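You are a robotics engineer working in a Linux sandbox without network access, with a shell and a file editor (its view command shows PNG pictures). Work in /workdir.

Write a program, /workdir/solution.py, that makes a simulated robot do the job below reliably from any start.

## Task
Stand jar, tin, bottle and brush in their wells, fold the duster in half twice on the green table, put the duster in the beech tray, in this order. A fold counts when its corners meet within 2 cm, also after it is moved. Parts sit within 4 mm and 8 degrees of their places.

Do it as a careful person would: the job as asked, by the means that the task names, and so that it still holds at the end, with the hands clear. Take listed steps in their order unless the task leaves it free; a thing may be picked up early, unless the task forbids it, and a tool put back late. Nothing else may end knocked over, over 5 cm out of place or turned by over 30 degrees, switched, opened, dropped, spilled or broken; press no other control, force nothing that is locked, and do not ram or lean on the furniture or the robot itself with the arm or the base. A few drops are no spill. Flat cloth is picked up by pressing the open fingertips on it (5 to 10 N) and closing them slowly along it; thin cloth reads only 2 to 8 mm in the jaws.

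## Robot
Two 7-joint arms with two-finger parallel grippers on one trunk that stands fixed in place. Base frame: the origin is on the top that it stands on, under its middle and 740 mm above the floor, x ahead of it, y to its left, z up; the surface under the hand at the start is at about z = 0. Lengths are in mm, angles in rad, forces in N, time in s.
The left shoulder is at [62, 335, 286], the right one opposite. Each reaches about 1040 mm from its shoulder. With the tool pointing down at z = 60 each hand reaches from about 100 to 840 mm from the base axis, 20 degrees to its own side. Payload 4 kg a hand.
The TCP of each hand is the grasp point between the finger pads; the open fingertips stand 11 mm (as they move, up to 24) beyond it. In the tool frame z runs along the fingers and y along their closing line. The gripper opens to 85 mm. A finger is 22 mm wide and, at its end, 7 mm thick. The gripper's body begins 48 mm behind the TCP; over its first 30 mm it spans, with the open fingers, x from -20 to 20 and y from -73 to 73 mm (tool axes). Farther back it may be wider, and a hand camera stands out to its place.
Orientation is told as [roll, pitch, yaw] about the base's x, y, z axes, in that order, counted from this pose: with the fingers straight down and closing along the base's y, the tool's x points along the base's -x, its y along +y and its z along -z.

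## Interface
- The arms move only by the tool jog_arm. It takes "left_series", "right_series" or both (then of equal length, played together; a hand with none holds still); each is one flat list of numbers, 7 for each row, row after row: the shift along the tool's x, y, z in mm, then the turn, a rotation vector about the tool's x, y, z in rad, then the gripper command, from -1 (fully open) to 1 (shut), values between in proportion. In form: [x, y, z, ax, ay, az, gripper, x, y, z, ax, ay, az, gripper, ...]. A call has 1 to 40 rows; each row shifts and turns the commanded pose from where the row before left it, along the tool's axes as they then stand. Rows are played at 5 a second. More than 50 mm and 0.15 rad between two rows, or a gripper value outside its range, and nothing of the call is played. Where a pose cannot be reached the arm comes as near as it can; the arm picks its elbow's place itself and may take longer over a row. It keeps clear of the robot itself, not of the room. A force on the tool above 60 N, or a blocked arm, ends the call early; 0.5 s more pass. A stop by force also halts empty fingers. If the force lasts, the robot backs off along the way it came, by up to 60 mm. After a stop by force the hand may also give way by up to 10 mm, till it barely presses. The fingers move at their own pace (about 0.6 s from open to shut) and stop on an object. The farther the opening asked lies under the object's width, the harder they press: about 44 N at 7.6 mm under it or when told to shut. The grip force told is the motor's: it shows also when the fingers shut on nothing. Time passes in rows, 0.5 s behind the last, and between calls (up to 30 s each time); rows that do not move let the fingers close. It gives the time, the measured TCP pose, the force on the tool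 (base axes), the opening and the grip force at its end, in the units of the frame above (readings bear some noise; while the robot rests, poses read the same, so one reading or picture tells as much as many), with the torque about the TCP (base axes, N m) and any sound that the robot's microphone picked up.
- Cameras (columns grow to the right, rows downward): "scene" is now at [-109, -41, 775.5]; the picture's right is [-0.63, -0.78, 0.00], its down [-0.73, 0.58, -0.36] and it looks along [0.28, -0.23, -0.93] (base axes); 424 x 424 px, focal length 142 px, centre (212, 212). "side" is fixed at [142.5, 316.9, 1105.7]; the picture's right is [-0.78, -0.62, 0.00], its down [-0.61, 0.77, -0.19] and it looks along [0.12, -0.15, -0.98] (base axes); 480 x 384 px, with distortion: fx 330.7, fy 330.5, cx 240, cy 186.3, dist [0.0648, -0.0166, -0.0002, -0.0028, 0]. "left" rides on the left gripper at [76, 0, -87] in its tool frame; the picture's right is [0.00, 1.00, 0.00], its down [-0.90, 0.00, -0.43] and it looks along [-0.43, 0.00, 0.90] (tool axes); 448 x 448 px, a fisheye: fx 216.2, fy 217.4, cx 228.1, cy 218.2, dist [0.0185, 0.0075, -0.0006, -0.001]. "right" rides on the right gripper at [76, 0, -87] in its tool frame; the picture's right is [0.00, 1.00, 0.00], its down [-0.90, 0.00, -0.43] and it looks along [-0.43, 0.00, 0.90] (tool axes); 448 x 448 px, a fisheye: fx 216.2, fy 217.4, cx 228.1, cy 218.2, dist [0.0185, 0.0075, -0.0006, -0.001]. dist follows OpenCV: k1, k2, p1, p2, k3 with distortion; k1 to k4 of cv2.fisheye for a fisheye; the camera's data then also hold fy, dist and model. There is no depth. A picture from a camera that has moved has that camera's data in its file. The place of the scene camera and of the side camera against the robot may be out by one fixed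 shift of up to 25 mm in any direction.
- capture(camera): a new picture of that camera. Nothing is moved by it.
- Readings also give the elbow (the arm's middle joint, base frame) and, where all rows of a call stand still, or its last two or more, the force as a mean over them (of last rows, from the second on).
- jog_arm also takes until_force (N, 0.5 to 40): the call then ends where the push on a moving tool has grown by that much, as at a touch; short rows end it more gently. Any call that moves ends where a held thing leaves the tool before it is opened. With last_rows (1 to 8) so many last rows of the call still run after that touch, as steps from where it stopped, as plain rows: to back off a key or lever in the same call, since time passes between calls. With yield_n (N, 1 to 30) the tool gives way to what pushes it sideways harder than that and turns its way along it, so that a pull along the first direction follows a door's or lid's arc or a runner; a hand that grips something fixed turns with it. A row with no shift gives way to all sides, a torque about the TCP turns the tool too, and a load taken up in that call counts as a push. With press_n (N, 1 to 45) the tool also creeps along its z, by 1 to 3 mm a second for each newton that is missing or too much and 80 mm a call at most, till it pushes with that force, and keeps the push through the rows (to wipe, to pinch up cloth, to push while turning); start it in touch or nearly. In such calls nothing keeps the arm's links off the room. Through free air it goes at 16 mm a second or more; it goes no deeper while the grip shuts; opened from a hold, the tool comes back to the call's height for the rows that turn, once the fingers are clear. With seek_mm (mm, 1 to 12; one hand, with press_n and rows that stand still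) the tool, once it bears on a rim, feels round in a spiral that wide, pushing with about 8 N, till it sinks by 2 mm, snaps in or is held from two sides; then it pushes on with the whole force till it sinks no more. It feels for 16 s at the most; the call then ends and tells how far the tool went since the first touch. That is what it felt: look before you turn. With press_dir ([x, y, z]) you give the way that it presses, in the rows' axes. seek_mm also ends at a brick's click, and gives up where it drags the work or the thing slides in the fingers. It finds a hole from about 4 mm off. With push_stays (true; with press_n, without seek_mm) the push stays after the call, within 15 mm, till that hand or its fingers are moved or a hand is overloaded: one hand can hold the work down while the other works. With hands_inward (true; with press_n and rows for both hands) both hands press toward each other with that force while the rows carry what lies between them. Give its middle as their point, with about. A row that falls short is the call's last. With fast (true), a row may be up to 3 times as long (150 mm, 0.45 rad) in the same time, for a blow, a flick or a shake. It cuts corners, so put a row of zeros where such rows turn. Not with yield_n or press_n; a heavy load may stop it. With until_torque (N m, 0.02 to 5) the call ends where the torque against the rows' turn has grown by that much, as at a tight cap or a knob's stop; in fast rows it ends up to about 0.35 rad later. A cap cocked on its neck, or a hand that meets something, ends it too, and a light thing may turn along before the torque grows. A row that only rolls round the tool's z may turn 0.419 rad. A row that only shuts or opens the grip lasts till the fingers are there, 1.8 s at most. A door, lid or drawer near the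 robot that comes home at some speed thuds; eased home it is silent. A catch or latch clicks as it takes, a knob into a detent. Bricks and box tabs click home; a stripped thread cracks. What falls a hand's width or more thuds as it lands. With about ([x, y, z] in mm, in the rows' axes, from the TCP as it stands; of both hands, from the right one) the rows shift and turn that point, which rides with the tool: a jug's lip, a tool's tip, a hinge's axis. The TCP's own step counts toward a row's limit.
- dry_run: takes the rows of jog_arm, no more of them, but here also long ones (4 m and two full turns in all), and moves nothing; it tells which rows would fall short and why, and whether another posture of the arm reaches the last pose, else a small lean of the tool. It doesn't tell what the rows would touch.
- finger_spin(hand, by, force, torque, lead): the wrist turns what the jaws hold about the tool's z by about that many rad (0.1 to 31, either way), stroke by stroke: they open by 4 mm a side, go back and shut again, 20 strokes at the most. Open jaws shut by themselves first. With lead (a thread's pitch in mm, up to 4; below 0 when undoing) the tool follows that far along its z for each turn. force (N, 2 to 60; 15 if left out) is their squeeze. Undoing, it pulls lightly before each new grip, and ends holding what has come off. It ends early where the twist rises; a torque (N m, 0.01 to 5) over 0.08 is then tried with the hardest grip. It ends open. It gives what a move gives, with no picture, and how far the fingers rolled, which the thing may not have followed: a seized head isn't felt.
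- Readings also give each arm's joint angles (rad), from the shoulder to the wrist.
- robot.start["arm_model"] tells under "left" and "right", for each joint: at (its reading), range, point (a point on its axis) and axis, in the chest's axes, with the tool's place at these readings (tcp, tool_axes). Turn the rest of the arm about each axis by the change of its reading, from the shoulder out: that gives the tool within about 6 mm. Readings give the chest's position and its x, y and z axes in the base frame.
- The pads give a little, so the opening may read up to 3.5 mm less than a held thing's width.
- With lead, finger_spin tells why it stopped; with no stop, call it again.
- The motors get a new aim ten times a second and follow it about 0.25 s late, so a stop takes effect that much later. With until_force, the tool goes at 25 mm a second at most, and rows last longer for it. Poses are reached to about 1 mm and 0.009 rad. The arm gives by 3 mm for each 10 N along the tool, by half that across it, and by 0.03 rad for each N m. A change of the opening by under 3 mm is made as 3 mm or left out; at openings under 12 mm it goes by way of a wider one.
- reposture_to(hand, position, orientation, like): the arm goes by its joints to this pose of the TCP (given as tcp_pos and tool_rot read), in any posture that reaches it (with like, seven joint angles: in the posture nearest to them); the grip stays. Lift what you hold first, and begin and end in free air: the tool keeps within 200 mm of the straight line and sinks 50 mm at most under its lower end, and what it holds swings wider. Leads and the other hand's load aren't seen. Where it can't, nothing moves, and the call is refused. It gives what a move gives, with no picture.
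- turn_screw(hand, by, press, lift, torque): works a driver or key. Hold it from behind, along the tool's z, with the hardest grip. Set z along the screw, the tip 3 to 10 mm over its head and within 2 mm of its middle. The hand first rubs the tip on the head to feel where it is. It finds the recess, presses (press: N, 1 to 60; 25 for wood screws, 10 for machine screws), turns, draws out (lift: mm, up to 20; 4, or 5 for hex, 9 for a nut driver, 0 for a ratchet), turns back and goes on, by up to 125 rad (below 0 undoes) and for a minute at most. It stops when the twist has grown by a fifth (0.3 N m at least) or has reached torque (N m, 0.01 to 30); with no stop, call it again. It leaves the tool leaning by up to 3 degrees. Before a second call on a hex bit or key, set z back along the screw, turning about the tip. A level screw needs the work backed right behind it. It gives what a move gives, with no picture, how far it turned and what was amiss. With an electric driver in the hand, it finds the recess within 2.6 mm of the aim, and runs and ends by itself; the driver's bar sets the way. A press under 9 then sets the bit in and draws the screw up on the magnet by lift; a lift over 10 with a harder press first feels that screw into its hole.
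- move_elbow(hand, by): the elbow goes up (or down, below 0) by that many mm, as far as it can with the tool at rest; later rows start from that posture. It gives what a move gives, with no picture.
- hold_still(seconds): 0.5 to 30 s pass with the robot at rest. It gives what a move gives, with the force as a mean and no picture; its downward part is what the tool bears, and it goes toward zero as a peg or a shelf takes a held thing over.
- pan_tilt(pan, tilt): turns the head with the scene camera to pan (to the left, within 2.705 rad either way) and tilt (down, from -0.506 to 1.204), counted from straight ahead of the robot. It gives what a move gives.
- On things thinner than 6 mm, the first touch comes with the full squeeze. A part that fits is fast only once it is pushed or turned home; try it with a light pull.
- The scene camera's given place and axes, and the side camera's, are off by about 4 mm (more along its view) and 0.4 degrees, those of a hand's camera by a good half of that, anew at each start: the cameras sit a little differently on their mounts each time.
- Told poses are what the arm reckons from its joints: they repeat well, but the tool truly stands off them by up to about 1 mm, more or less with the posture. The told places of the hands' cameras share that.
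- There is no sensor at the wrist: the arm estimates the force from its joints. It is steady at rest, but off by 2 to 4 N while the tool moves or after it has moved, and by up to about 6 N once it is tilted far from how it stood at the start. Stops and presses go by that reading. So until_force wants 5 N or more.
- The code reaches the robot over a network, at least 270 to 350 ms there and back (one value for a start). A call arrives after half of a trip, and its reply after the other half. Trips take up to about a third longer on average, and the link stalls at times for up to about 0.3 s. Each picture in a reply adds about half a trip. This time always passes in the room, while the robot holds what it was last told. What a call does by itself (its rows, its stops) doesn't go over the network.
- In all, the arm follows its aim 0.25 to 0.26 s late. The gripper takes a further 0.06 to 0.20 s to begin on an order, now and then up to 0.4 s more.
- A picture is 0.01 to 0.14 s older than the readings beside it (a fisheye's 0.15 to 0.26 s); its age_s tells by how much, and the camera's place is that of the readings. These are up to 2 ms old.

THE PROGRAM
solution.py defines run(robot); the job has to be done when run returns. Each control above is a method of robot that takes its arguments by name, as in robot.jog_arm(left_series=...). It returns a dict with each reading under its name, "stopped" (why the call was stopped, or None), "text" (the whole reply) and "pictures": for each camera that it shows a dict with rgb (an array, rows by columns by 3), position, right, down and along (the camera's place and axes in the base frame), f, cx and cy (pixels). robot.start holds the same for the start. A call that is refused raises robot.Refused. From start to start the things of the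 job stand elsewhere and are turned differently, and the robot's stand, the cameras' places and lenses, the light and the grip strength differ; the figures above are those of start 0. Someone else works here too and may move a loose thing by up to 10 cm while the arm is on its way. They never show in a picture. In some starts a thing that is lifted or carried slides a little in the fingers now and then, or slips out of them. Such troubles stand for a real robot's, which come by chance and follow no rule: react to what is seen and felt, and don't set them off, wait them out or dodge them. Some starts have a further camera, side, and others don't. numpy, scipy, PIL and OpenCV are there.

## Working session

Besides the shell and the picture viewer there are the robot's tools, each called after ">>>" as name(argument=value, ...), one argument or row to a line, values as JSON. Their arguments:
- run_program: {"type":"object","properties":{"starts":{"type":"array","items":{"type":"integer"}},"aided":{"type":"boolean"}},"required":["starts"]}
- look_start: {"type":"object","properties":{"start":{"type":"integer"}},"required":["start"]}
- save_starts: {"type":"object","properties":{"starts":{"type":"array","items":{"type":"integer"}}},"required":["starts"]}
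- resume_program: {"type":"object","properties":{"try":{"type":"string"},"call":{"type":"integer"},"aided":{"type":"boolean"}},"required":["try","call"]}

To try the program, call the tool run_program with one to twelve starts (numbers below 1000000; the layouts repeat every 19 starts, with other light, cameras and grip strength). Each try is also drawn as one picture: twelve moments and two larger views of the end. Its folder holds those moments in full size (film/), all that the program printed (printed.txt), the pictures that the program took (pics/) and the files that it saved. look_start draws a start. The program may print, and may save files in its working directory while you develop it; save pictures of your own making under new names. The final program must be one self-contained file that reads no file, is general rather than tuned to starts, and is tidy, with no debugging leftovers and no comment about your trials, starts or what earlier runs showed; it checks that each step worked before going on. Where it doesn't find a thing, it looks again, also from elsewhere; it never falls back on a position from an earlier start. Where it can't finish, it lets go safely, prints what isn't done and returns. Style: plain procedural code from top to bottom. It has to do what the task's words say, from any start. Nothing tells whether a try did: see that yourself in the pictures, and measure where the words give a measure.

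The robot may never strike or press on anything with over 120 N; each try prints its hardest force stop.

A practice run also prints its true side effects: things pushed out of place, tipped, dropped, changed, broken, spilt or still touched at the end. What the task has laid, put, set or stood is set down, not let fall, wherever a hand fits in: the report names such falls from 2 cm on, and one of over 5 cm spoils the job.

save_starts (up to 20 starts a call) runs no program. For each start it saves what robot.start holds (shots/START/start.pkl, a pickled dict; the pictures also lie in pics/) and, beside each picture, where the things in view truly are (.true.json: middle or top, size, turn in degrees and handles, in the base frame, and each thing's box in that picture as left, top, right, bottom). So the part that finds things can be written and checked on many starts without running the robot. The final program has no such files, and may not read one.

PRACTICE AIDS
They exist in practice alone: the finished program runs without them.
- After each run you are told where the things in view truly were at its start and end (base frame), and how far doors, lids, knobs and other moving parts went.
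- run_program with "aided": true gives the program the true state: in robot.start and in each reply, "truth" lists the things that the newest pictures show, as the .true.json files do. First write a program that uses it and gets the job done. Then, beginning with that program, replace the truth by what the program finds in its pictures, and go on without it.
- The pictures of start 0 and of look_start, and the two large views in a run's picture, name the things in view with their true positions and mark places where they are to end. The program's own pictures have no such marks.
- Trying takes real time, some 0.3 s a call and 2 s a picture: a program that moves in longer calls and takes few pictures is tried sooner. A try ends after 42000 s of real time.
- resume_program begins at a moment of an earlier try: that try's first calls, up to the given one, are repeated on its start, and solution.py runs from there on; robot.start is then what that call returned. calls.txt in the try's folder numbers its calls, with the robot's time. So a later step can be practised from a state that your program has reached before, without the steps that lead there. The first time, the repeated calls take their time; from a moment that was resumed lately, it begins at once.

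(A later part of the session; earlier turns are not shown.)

>>> run_program(
  starts=[120,121,122,123,124,125,126,127,128,129,130,131],
)

```text
start 120: the program ran to its end; ended at 1156 s after 346 calls; force stops 0; side effects: none; picture: runs/149_start120/film.png
truly, at the start (base frame, mm): oak holder middle [306.0, 8.0, 14.0], turned -84.0 degrees; beeswax jar middle [452.0, 95.0, 27.0], turned -3.0 degrees; polish tin middle [463.0, -228.0, 19.0], turned -10.0 degrees; oil bottle middle [521.0, -117.0, 50.0], turned -102.0 degrees; stubby brush middle [481.0, -17.0, 53.0], turned 133.0 degrees; duster middle [209.0, 551.0, 21.0], its own corners [[153.0, 575.0, 1.0], [214.0, 639.0, 5.0], [295.0, 611.0, 2.0], [244.0, 396.0, 11.0]], 27% lying open; green table top [215.0, 10.0, 0.0], turned 90.0 degrees; beech tray top [439.0, 595.0, 4.0], turned 90.0 degrees; beech tray middle [439.0, 595.0, 13.0], turned 90.0 degrees; polish board middle [481.0, -70.0, 4.0], turned 84.0 degrees
truly, at the end (base frame, mm): oak holder middle [306.0, 8.0, 14.0], turned -84.0 degrees; beeswax jar middle [298.0, 77.0, 35.0], turned -102.0 degrees; polish tin middle [304.0, 21.0, 43.0], turned -171.0 degrees; oil bottle middle [309.0, -26.0, 50.0], turned -36.0 degrees; stubby brush middle [313.0, -70.0, 53.0], turned -161.0 degrees; duster middle [439.0, 594.0, 8.0], its own corners [[366.0, 668.0, 5.0], [361.0, 662.0, 5.0], [359.0, 663.0, 7.0], [362.0, 661.0, 10.0]], 27% lying open; green table top [215.0, 10.0, 0.0], turned 90.0 degrees; beech tray top [439.0, 595.0, 4.0], turned 90.0 degrees
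Looking again: the left hand did not get there: out of reach.
The duster lies folded in the tray, its corners about 11 mm apart.
Done.

start 121: the program ran to its end; ended at 2340 s after 626 calls; force stops 0; side effects: none; picture: runs/149_start121/film.png
truly, at the start (base frame, mm): oak holder middle [109.0, 128.0, 14.0], turned -171.0 degrees; beeswax jar middle [309.0, 179.0, 27.0], turned -73.0 degrees; polish tin middle [390.0, -52.0, 19.0], turned -92.0 degrees; oil bottle middle [265.0, -71.0, 50.0], turned 40.0 degrees; stubby brush middle [318.0, 40.0, 53.0], turned 86.0 degrees; duster middle [62.0, 687.0, 24.0], its own corners [[11.0, 692.0, 1.0], [72.0, 765.0, 4.0], [138.0, 742.0, 3.0], [6.0, 599.0, 15.0]], 19% lying open; green table top [15.0, 110.0, 0.0], turned 90.0 degrees; beech tray top [280.0, 555.0, 4.0], turned 90.0 degrees; polish board middle [289.0, 24.0, 4.0], turned 86.0 degrees; beech tray middle [280.0, 555.0, 13.0], turned 90.0 degrees
truly, at the end (base frame, mm): oak holder middle [109.0, 129.0, 14.0], turned -171.0 degrees; beeswax jar middle [177.0, 140.0, 35.0], turned 26.0 degrees; polish tin middle [122.0, 132.0, 43.0], turned 72.0 degrees; oil bottle middle [75.0, 124.0, 50.0], turned 4.0 degrees; stubby brush middle [31.0, 117.0, 53.0], turned 36.0 degrees; duster middle [280.0, 557.0, 8.0], its own corners [[210.0, 635.0, 8.0], [209.0, 630.0, 5.0], [202.0, 625.0, 5.0], [198.0, 620.0, 8.0]], 26% lying open; green table top [15.0, 110.0, 0.0], turned 90.0 degrees; beech tray top [280.0, 555.0, 4.0], turned 90.0 degrees; beech tray middle [280.0, 555.0, 13.0], turned 90.0 degrees
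Looking again: the right hand did not get there: stopped in row 7 (right hand): the held thing left the tool; the commanded pose is now the measured one.
Looking again: the hands cannot come so close to each other.
The duster lies folded in the tray, its corners about 14 mm apart.
Done.

start 122: the program ran to its end; ended at 836 s after 256 calls; force stops 0; side effects: none; picture: runs/149_start122/film.png
truly, at the start (base frame, mm): oak holder middle [203.0, 170.0, 14.0], turned 65.0 degrees; beeswax jar middle [406.0, 208.0, 35.0], turned -64.0 degrees; polish tin middle [369.0, 100.0, 43.0], turned 90.0 degrees; oil bottle middle [363.0, 35.0, 50.0], turned -103.0 degrees; stubby brush middle [385.0, 292.0, 45.0], turned 93.0 degrees; duster middle [136.0, 725.0, 23.0], its own corners [[92.0, 717.0, 1.0], [103.0, 818.0, 1.0], [136.0, 776.0, 1.0], [128.0, 603.0, 1.0]], 17% lying open; green table top [115.0, 210.0, 0.0], turned 90.0 degrees; beech tray top [362.0, 788.0, 4.0], turned 83.0 degrees; polish board middle [395.0, 130.0, 4.0], turned 90.0 degrees
truly, at the end (base frame, mm): oak holder middle [203.0, 170.0, 14.0], turned 65.0 degrees; beeswax jar middle [174.0, 108.0, 35.0], turned -59.0 degrees; polish tin middle [197.0, 158.0, 43.0], turned 94.0 degrees; oil bottle middle [218.0, 203.0, 50.0], turned -88.0 degrees; stubby brush middle [237.0, 242.0, 53.0], turned -143.0 degrees; duster middle [365.0, 786.0, 9.0], its own corners [[438.0, 707.0, 7.0], [426.0, 705.0, 6.0], [427.0, 701.0, 9.0], [428.0, 704.0, 11.0]], 26% lying open; green table top [115.0, 210.0, 0.0], turned 90.0 degrees; beech tray top [362.0, 788.0, 4.0], turned 83.0 degrees
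The duster lies folded in the tray, its corners about 11 mm apart.
Done.

start 123: the program ran to its end; ended at 10072 s after 2796 calls; force stops 0; side effects: none; picture: runs/149_start123/film.png
truly, at the start (base frame, mm): oak holder middle [246.0, 18.0, 14.0], turned 58.0 degrees; beeswax jar middle [361.0, -27.0, 35.0], turned 114.0 degrees; polish tin middle [276.0, -83.0, 43.0], turned -30.0 degrees; oil bottle middle [410.0, -137.0, 15.0], turned -135.0 degrees; stubby brush middle [435.0, -33.0, 53.0], turned -133.0 degrees; duster middle [639.0, 600.0, 24.0], its own corners [[613.0, 649.0, 6.0], [717.0, 640.0, 4.0], [720.0, 562.0, 1.0], [525.0, 562.0, 11.0]], 20% lying open; green table top [230.0, 209.0, 0.0], turned 45.0 degrees; beech tray top [736.0, 378.0, 4.0], turned 44.0 degrees; polish board middle [371.0, -46.0, 4.0], turned 45.0 degrees
truly, at the end (base frame, mm): oak holder middle [246.0, 18.0, 14.0], turned 57.0 degrees; beeswax jar middle [209.0, -40.0, 35.0], turned 156.0 degrees; polish tin middle [238.0, 8.0, 43.0], turned 72.0 degrees; oil bottle middle [266.0, 48.0, 50.0], turned -94.0 degrees; stubby brush middle [288.0, 84.0, 53.0], turned -121.0 degrees; duster middle [421.0, 272.0, 3.0], its own corners [[356.0, 113.0, 8.0], [560.0, 333.0, 3.0], [585.0, 326.0, 3.0], [364.0, 113.0, 14.0]], 49% lying open; green table top [230.0, 209.0, 0.0], turned 45.0 degrees; beech tray top [736.0, 378.0, 4.0], turned 44.0 degrees
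Looking again: the layers of the duster do not come up alike.
Looking again: the layers of the duster do not come up alike.
Looking again: the layers of the duster do not come up alike.
Looking again: the duster has slipped out of the fingers.
Giving up: the duster could not be folded and put away. Not done: folding the duster twice and putting it in the tray.

start 124: the program ran to its end; ended at 6886 s after 1961 calls; force stops 0; side effects: none; picture: runs/149_start124/film.png
truly, at the start (base frame, mm): oak holder middle [293.0, 153.0, 14.0], turned -73.0 degrees; beeswax jar middle [402.0, 289.0, 27.0], turned 87.0 degrees; polish tin middle [470.0, 109.0, 43.0], turned -38.0 degrees; oil bottle middle [433.0, 44.0, 50.0], turned -130.0 degrees; stubby brush middle [467.0, 185.0, 53.0], turned -175.0 degrees; duster middle [190.0, 670.0, 23.0], its own corners [[146.0, 665.0, 1.0], [184.0, 769.0, 8.0], [246.0, 734.0, 1.0], [150.0, 624.0, 1.0]], 16% lying open; green table top [165.0, 210.0, 0.0], turned 90.0 degrees; beech tray top [425.0, 692.0, 4.0], turned 76.0 degrees; polish board middle [444.0, 139.0, 4.0], turned 87.0 degrees; beech tray middle [425.0, 692.0, 13.0], turned 76.0 degrees
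truly, at the end (base frame, mm): oak holder middle [292.0, 154.0, 14.0], turned -73.0 degrees; beeswax jar middle [272.0, 220.0, 35.0], turned -16.0 degrees; polish tin middle [288.0, 166.0, 43.0], turned -141.0 degrees; oil bottle middle [302.0, 120.0, 50.0], turned -68.0 degrees; stubby brush middle [316.0, 79.0, 53.0], turned -114.0 degrees; duster middle [421.0, 687.0, 9.0], its own corners [[332.0, 634.0, 6.0], [340.0, 636.0, 26.0], [334.0, 625.0, 9.0], [339.0, 624.0, 9.0]], 27% lying open; green table top [165.0, 210.0, 0.0], turned 90.0 degrees; beech tray top [425.0, 692.0, 4.0], turned 76.0 degrees
Looking again: the layers of the duster do not come up alike.
Looking again: the layers of the duster do not come up alike.
Looking again: the layers of the duster do not come up alike.
Looking again: the layers of the duster do not come up alike.
Looking again: the layers of the duster do not come up alike.
Looking again: the layers of the duster do not come up alike.
The duster lies folded in the tray, its corners about 14 mm apart.
Done.

start 125: the program ran to its end; ended at 2427 s after 690 calls; force stops 0; side effects: none; picture: runs/149_start125/film.png
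truly, at the start (base frame, mm): oak holder middle [202.0, 147.0, 14.0], turned -98.0 degrees; beeswax jar middle [367.0, 343.0, 27.0], turned -50.0 degrees; polish tin middle [367.0, 101.0, 43.0], turned 75.0 degrees; oil bottle middle [447.0, 40.0, 15.0], turned -172.0 degrees; stubby brush middle [394.0, 178.0, 53.0], turned -104.0 degrees; duster middle [140.0, 775.0, 23.0], its own corners [[94.0, 778.0, 1.0], [145.0, 854.0, 5.0], [211.0, 844.0, 2.0], [98.0, 695.0, 4.0]], 17% lying open; green table top [115.0, 260.0, 0.0], turned 90.0 degrees; beech tray top [399.0, 795.0, 4.0], turned 92.0 degrees; beech tray middle [399.0, 795.0, 13.0], turned 92.0 degrees; polish board middle [389.0, 184.0, 4.0], turned 94.0 degrees
truly, at the end (base frame, mm): oak holder middle [203.0, 147.0, 14.0], turned -98.0 degrees; beeswax jar middle [214.0, 215.0, 35.0], turned 76.0 degrees; polish tin middle [204.0, 161.0, 43.0], turned 111.0 degrees; oil bottle middle [197.0, 113.0, 50.0], turned 173.0 degrees; stubby brush middle [191.0, 70.0, 53.0], turned -82.0 degrees; duster middle [395.0, 796.0, 10.0], its own corners [[313.0, 859.0, 14.0], [319.0, 856.0, 16.0], [322.0, 870.0, 12.0], [312.0, 855.0, 12.0]], 26% lying open; green table top [115.0, 260.0, 0.0], turned 90.0 degrees; beech tray top [399.0, 795.0, 4.0], turned 92.0 degrees
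The duster lies folded in the tray, its corners about 15 mm apart.
Done.

start 126: the program ran to its end; ended at 7700 s after 2183 calls; force stops 0; side effects: none; picture: runs/149_start126/film.png
truly, at the start (base frame, mm): oak holder middle [233.0, 132.0, 14.0], turned 81.0 degrees; beeswax jar middle [413.0, 156.0, 35.0], turned 146.0 degrees; polish tin middle [396.0, 82.0, 43.0], turned 174.0 degrees; oil bottle middle [308.0, 25.0, 15.0], turned -71.0 degrees; stubby brush middle [362.0, 297.0, 45.0], turned 8.0 degrees; duster middle [92.0, 748.0, 24.0], its own corners [[40.0, 763.0, 1.0], [106.0, 825.0, 9.0], [152.0, 817.0, 1.0], [61.0, 645.0, 12.0]], 20% lying open; green table top [115.0, 210.0, 0.0], turned 90.0 degrees; beech tray top [386.0, 747.0, 4.0], turned 86.0 degrees; polish board middle [380.0, 149.0, 4.0], turned 99.0 degrees; beech tray middle [386.0, 747.0, 13.0], turned 86.0 degrees
truly, at the end (base frame, mm): oak holder middle [233.0, 131.0, 14.0], turned 81.0 degrees; beeswax jar middle [223.0, 63.0, 35.0], turned 167.0 degrees; polish tin middle [231.0, 118.0, 43.0], turned -150.0 degrees; oil bottle middle [238.0, 166.0, 50.0], turned 171.0 degrees; stubby brush middle [245.0, 209.0, 53.0], turned 29.0 degrees; duster middle [387.0, 749.0, 9.0], its own corners [[448.0, 660.0, 12.0], [447.0, 673.0, 24.0], [458.0, 677.0, 5.0], [448.0, 664.0, 10.0]], 27% lying open; green table top [115.0, 210.0, 0.0], turned 90.0 degrees; beech tray top [386.0, 747.0, 4.0], turned 86.0 degrees
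Looking again: the hands cannot come so close to each other.
Looking again: the layers of the duster do not come up alike.
Looking again: the left hand did not get there: out of reach.
Looking again: the layers of the duster do not come up alike.
The duster lies folded in the tray, its corners about 18 mm apart.
Done.

start 127: the program ran to its end; ended at 5287 s after 1532 calls; force stops 0; side effects: none; picture: runs/149_start127/film.png
truly, at the start (base frame, mm): oak holder middle [175.0, 33.0, 14.0], turned 45.0 degrees; beeswax jar middle [358.0, 249.0, 27.0], turned -24.0 degrees; polish tin middle [446.0, 177.0, 19.0], turned 89.0 degrees; oil bottle middle [339.0, 0.0, 50.0], turned 166.0 degrees; stubby brush middle [373.0, 98.0, 53.0], turned 90.0 degrees; duster middle [106.0, 713.0, 21.0], its own corners [[63.0, 708.0, 1.0], [71.0, 816.0, 23.0], [171.0, 782.0, 1.0], [77.0, 671.0, 1.0]], 19% lying open; green table top [65.0, 160.0, 0.0], turned 90.0 degrees; beech tray top [331.0, 608.0, 4.0], turned 92.0 degrees; polish board middle [345.0, 80.0, 4.0], turned 90.0 degrees; beech tray middle [331.0, 608.0, 13.0], turned 92.0 degrees
truly, at the end (base frame, mm): oak holder middle [176.0, 32.0, 14.0], turned 43.0 degrees; beeswax jar middle [125.0, -15.0, 35.0], turned -108.0 degrees; polish tin middle [166.0, 22.0, 43.0], turned -164.0 degrees; oil bottle middle [203.0, 57.0, 50.0], turned 164.0 degrees; stubby brush middle [234.0, 86.0, 53.0], turned 70.0 degrees; duster middle [333.0, 605.0, 9.0], its own corners [[409.0, 530.0, 7.0], [404.0, 530.0, 9.0], [405.0, 535.0, 18.0], [408.0, 537.0, 6.0]], 25% lying open; green table top [65.0, 160.0, 0.0], turned 90.0 degrees; beech tray top [331.0, 608.0, 4.0], turned 92.0 degrees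; beech tray middle [331.0, 608.0, 13.0], turned 92.0 degrees
Looking again: the left hand did not get there: stopped in row 5 (left hand): the held thing left the tool; the commanded pose is now the measured one.
Looking again: the left hand has not caught the duster.
Looking again: the layers of the duster do not come up alike.
Looking again: the left hand did not get there: out of reach.
Looking again: the left hand has not caught the duster.
The duster lies folded in the tray, its corners about 13 mm apart.
Done.

start 128: the program ran to its end; ended at 9030 s after 2430 calls; force stops 0; side effects: none; picture: runs/149_start128/film.png
truly, at the start (base frame, mm): oak holder middle [111.0, 64.0, 14.0], turned -89.0 degrees; beeswax jar middle [230.0, 290.0, 27.0], turned -69.0 degrees; polish tin middle [336.0, 175.0, 43.0], turned -179.0 degrees; oil bottle middle [339.0, 46.0, 50.0], turned 66.0 degrees; stubby brush middle [275.0, 163.0, 53.0], turned 134.0 degrees; duster middle [-6.0, 765.0, 20.0], its own corners [[-46.0, 794.0, 1.0], [27.0, 856.0, 7.0], [96.0, 798.0, 1.0], [-65.0, 727.0, 1.0]], 19% lying open; green table top [15.0, 210.0, 0.0], turned 90.0 degrees; beech tray top [263.0, 720.0, 4.0], turned 81.0 degrees; polish board middle [295.0, 130.0, 4.0], turned 90.0 degrees; beech tray middle [263.0, 720.0, 13.0], turned 81.0 degrees
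truly, at the end (base frame, mm): oak holder middle [109.0, 66.0, 14.0], turned -88.0 degrees; beeswax jar middle [106.0, 136.0, 35.0], turned -70.0 degrees; polish tin middle [108.0, 78.0, 43.0], turned -162.0 degrees; oil bottle middle [110.0, 31.0, 50.0], turned 69.0 degrees; stubby brush middle [112.0, -14.0, 53.0], turned 122.0 degrees; duster middle [258.0, 722.0, 9.0], its own corners [[202.0, 807.0, 15.0], [207.0, 804.0, 17.0], [188.0, 801.0, 12.0], [192.0, 794.0, 12.0]], 26% lying open; green table top [15.0, 210.0, 0.0], turned 90.0 degrees; beech tray top [263.0, 720.0, 4.0], turned 81.0 degrees; beech tray middle [263.0, 720.0, 13.0], turned 81.0 degrees
Looking again: the right hand did not get there: stopped in row 5 (right hand): the held thing left the tool; the commanded pose is now the measured one.
Looking again: the tin does not go into its well.
Looking again: the layers of the duster do not come up alike.
Looking again: the hands cannot come so close to each other.
Looking again: the hands cannot come so close to each other.
Looking again: the layers of the duster do not come up alike.
Looking again: the layers of the duster do not come up alike.
The duster lies folded in the tray, its corners about 16 mm apart.
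Done.

start 129: the program ran to its end; ended at 9667 s after 2849 calls; force stops 0; side effects: none; picture: runs/149_start129/film.png
truly, at the start (base frame, mm): oak holder middle [134.0, 60.0, 14.0], turned -60.0 degrees; beeswax jar middle [304.0, -90.0, 35.0], turned 16.0 degrees; polish tin middle [141.0, -168.0, 43.0], turned -113.0 degrees; oil bottle middle [277.0, -203.0, 15.0], turned 44.0 degrees; stubby brush middle [358.0, -14.0, 45.0], turned -95.0 degrees; duster middle [507.0, 472.0, 26.0], its own corners [[464.0, 505.0, 1.0], [573.0, 540.0, 9.0], [603.0, 498.0, 1.0], [409.0, 470.0, 1.0]], 18% lying open; green table top [88.0, 138.0, 0.0], turned 45.0 degrees; beech tray top [637.0, 301.0, 4.0], turned 42.0 degrees; polish board middle [231.0, -119.0, 4.0], turned 43.0 degrees; beech tray middle [637.0, 301.0, 13.0], turned 42.0 degrees
truly, at the end (base frame, mm): oak holder middle [134.0, 61.0, 14.0], turned -60.0 degrees; beeswax jar middle [99.0, 121.0, 35.0], turned 17.0 degrees; polish tin middle [127.0, 72.0, 43.0], turned 127.0 degrees; oil bottle middle [151.0, 31.0, 50.0], turned 99.0 degrees; stubby brush middle [174.0, -7.0, 53.0], turned -93.0 degrees; duster middle [649.0, 317.0, 9.0], its own corners [[621.0, 210.0, 16.0], [622.0, 217.0, 12.0], [641.0, 216.0, 5.0], [628.0, 229.0, 23.0]], 27% lying open; green table top [88.0, 138.0, 0.0], turned 45.0 degrees; beech tray top [651.0, 314.0, 4.0], turned 36.0 degrees
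Looking again: the layers of the duster do not come up alike.
Looking again: the layers of the duster do not come up alike.
Looking again: the layers of the duster do not come up alike.
Looking again: the layers of the duster do not come up alike.
Looking again: the layers of the duster do not come up alike.
Looking again: the layers of the duster do not come up alike.
Looking again: the right hand did not get there: out of reach.
Looking again: the left hand did not get there: stopped in row 8 (left hand): the held thing left the tool; the commanded pose is now the measured one.
Looking again: the layers of the duster do not come up alike.
The duster lies folded in the tray, its corners about 24 mm apart.
Out of time. Not done: bringing the duster's corners within 2 cm of each other.

start 130: the program ran to its end; ended at 1176 s after 354 calls; force stops 0; side effects: none; picture: runs/149_start130/film.png
truly, at the start (base frame, mm): oak holder middle [323.0, 73.0, 14.0], turned -131.0 degrees; beeswax jar middle [397.0, -10.0, 35.0], turned 130.0 degrees; polish tin middle [223.0, -206.0, 19.0], turned -47.0 degrees; oil bottle middle [319.0, -135.0, 50.0], turned 59.0 degrees; stubby brush middle [342.0, -56.0, 53.0], turned 147.0 degrees; duster middle [609.0, 586.0, 24.0], its own corners [[594.0, 643.0, 4.0], [682.0, 618.0, 5.0], [699.0, 563.0, 1.0], [501.0, 573.0, 10.0]], 18% lying open; green table top [194.0, 173.0, 0.0], turned 45.0 degrees; beech tray top [774.0, 367.0, 4.0], turned 50.0 degrees; polish board middle [332.0, -81.0, 4.0], turned 44.0 degrees; beech tray middle [774.0, 367.0, 13.0], turned 50.0 degrees
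truly, at the end (base frame, mm): oak holder middle [326.0, 76.0, 14.0], turned -136.0 degrees; beeswax jar middle [376.0, 124.0, 35.0], turned 11.0 degrees; polish tin middle [335.0, 84.0, 43.0], turned -1.0 degrees; oil bottle middle [301.0, 51.0, 50.0], turned 73.0 degrees; stubby brush middle [269.0, 20.0, 53.0], turned 143.0 degrees; duster middle [783.0, 376.0, 9.0], its own corners [[790.0, 482.0, 5.0], [782.0, 478.0, 14.0], [781.0, 481.0, 11.0], [775.0, 477.0, 8.0]], 26% lying open; green table top [194.0, 173.0, 0.0], turned 45.0 degrees; beech tray top [774.0, 367.0, 4.0], turned 50.0 degrees
Looking again: the right hand did not get there: stopped in row 5 (right hand): the held thing left the tool; the commanded pose is now the measured one.
Looking again: the layers of the duster do not come up alike.
The duster lies folded in the tray, its corners about 11 mm apart.
Done.

start 131: the program ran to its end; ended at 2589 s after 742 calls; force stops 0; side effects: none; picture: runs/149_start131/film.png
truly, at the start (base frame, mm): oak holder middle [278.0, 169.0, 14.0], turned 98.0 degrees; beeswax jar middle [402.0, 336.0, 27.0], turned -117.0 degrees; polish tin middle [478.0, 134.0, 43.0], turned -93.0 degrees; oil bottle middle [414.0, 95.0, 50.0], turned -146.0 degrees; stubby brush middle [362.0, 177.0, 45.0], turned -1.0 degrees; duster middle [140.0, 771.0, 24.0], its own corners [[81.0, 776.0, 1.0], [164.0, 864.0, 1.0], [203.0, 836.0, 1.0], [162.0, 642.0, 1.0]], 22% lying open; green table top [165.0, 260.0, 0.0], turned 90.0 degrees; beech tray top [410.0, 760.0, 4.0], turned 86.0 degrees; polish board middle [449.0, 177.0, 4.0], turned 86.0 degrees; beech tray middle [410.0, 760.0, 13.0], turned 86.0 degrees
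truly, at the end (base frame, mm): oak holder middle [278.0, 170.0, 14.0], turned 96.0 degrees; beeswax jar middle [284.0, 102.0, 35.0], turned -47.0 degrees; polish tin middle [280.0, 157.0, 43.0], turned -41.0 degrees; oil bottle middle [274.0, 206.0, 50.0], turned -95.0 degrees; stubby brush middle [270.0, 248.0, 53.0], turned 50.0 degrees; duster middle [413.0, 758.0, 8.0], its own corners [[487.0, 683.0, 8.0], [480.0, 683.0, 5.0], [481.0, 677.0, 5.0], [480.0, 676.0, 7.0]], 26% lying open; green table top [165.0, 260.0, 0.0], turned 90.0 degrees; beech tray top [410.0, 760.0, 4.0], turned 86.0 degrees
Looking again: the layers of the duster do not come up alike.
Looking again: the layers of the duster do not come up alike.
The duster lies folded in the tray, its corners about 15 mm apart.
Done.
```

```bash
cd /workdir; cmp solution.py dev/final_149.py && echo same; python -m py_compile solution.py && echo compiles; wc -l solution.py; ls runs | grep '^149'; ls runs/149_start128 | head; grep -n "open(\|truth\|imwrite\|np.save\|pickle" solution.py | head
```

```text
same
compiles
2578 solution.py
149_start120
149_start121
149_start122
149_start123
149_start124
149_start125
149_start126
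149_start127
149_start128
149_start129
149_start130
149_start131
calls.txt
film
film.png
pics
printed.txt
solution.py
```

View /workdir/runs/149_start123/film.png

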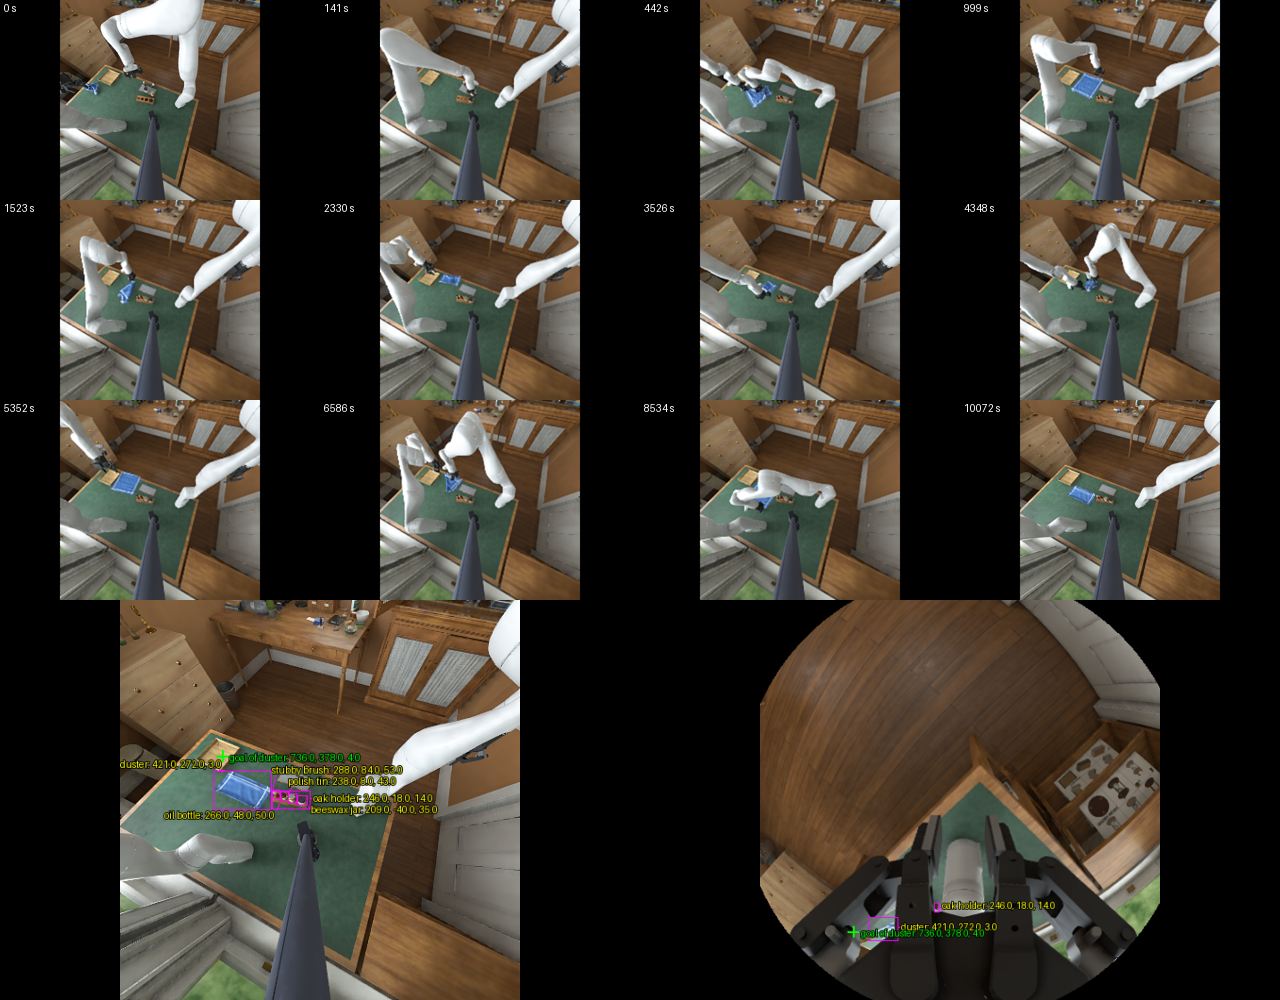

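View /workdir/runs/149_start124/film.png

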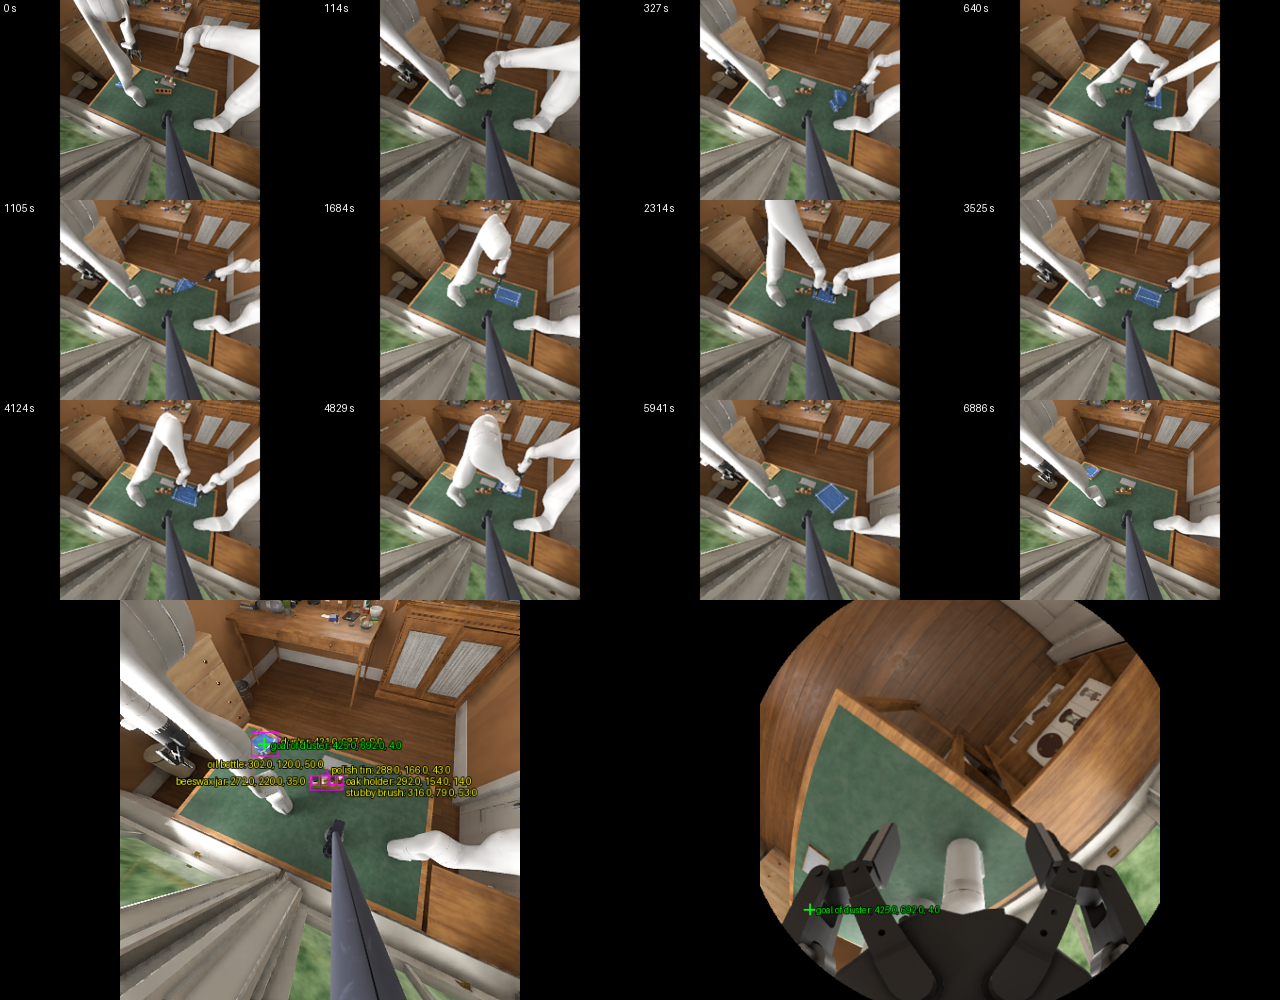

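```bash
cd /workdir; for s in 120 121 122 123 124 125 126 127 128 129 130 131; do echo "== $s"; tail -n 3 runs/149_start$s/printed.txt | cut -c1-200; done; ls -ld --time-style=full-iso runs/149_start*/film.png runs/149_start120/solution.py
```

```text
== 120
Looking again: the left hand did not get there: out of reach.
The duster lies folded in the tray, its corners about 11 mm apart.
Done.
== 121
Looking again: the hands cannot come so close to each other.
The duster lies folded in the tray, its corners about 14 mm apart.
Done.
== 122
The duster lies folded in the tray, its corners about 11 mm apart.
Done.
== 123
Looking again: the layers of the duster do not come up alike.
Looking again: the duster has slipped out of the fingers.
Giving up: the duster could not be folded and put away. Not done: folding the duster twice and putting it in the tray.
== 124
Looking again: the layers of the duster do not come up alike.
The duster lies folded in the tray, its corners about 14 mm apart.
Done.
== 125
The duster lies folded in the tray, its corners about 15 mm apart.
Done.
== 126
Looking again: the layers of the duster do not come up alike.
The duster lies folded in the tray, its corners about 18 mm apart.
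Done.
== 127
Looking again: the left hand has not caught the duster.
The duster lies folded in the tray, its corners about 13 mm apart.
Done.
== 128
Looking again: the layers of the duster do not come up alike.
The duster lies folded in the tray, its corners about 16 mm apart.
Done.
== 129
Looking again: the layers of the duster do not come up alike.
The duster lies folded in the tray, its corners about 24 mm apart.
Out of time. Not done: bringing the duster's corners within 2 cm of each other.
== 130
Looking again: the layers of the duster do not come up alike.
The duster lies folded in the tray, its corners about 11 mm apart.
Done.
== 131
Looking again: the layers of the duster do not come up alike.
The duster lies folded in the tray, its corners about 15 mm apart.
Done.
-rw-r--r-- 1 agent agent 1225403 1970-01-01 00:00:00.000000000 +0000 runs/149_start120/film.png
-rw-r--r-- 1 agent agent  131632 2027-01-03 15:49:26.525689999 +0000 runs/149_start120/solution.py
-rw-r--r-- 1 agent agent 1237825 1970-01-01 00:00:00.000000000 +0000 runs/149_start121/film.png
-rw-r--r-- 1 agent agent 1229178 1970-01-01 00:00:00.000000000 +0000 runs/149_start122/film.png
-rw-r--r-- 1 agent agent 1293683 1970-01-01 00:00:00.000000000 +0000 runs/149_start123/film.png
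-rw-r--r-- 1 agent agent 1311164 1970-01-01 00:00:00.000000000 +0000 runs/149_start124/film.png
-rw-r--r-- 1 agent agent 1287475 1970-01-01 00:00:00.000000000 +0000 runs/149_start125/film.png
-rw-r--r-- 1 agent agent 1281168 1970-01-01 00:00:00.000000000 +0000 runs/149_start126/film.png
-rw-r--r-- 1 agent agent 1296916 1970-01-01 00:00:00.000000000 +0000 runs/149_start127/film.png
-rw-r--r-- 1 agent agent 1292017 1970-01-01 00:00:00.000000000 +0000 runs/149_start128/film.png
-rw-r--r-- 1 agent agent 1230904 1970-01-01 00:00:00.000000000 +0000 runs/149_start129/film.png
-rw-r--r-- 1 agent agent 1279952 1970-01-01 00:00:00.000000000 +0000 runs/149_start130/film.png
-rw-r--r-- 1 agent agent 1292470 1970-01-01 00:00:00.000000000 +0000 runs/149_start131/film.png
```

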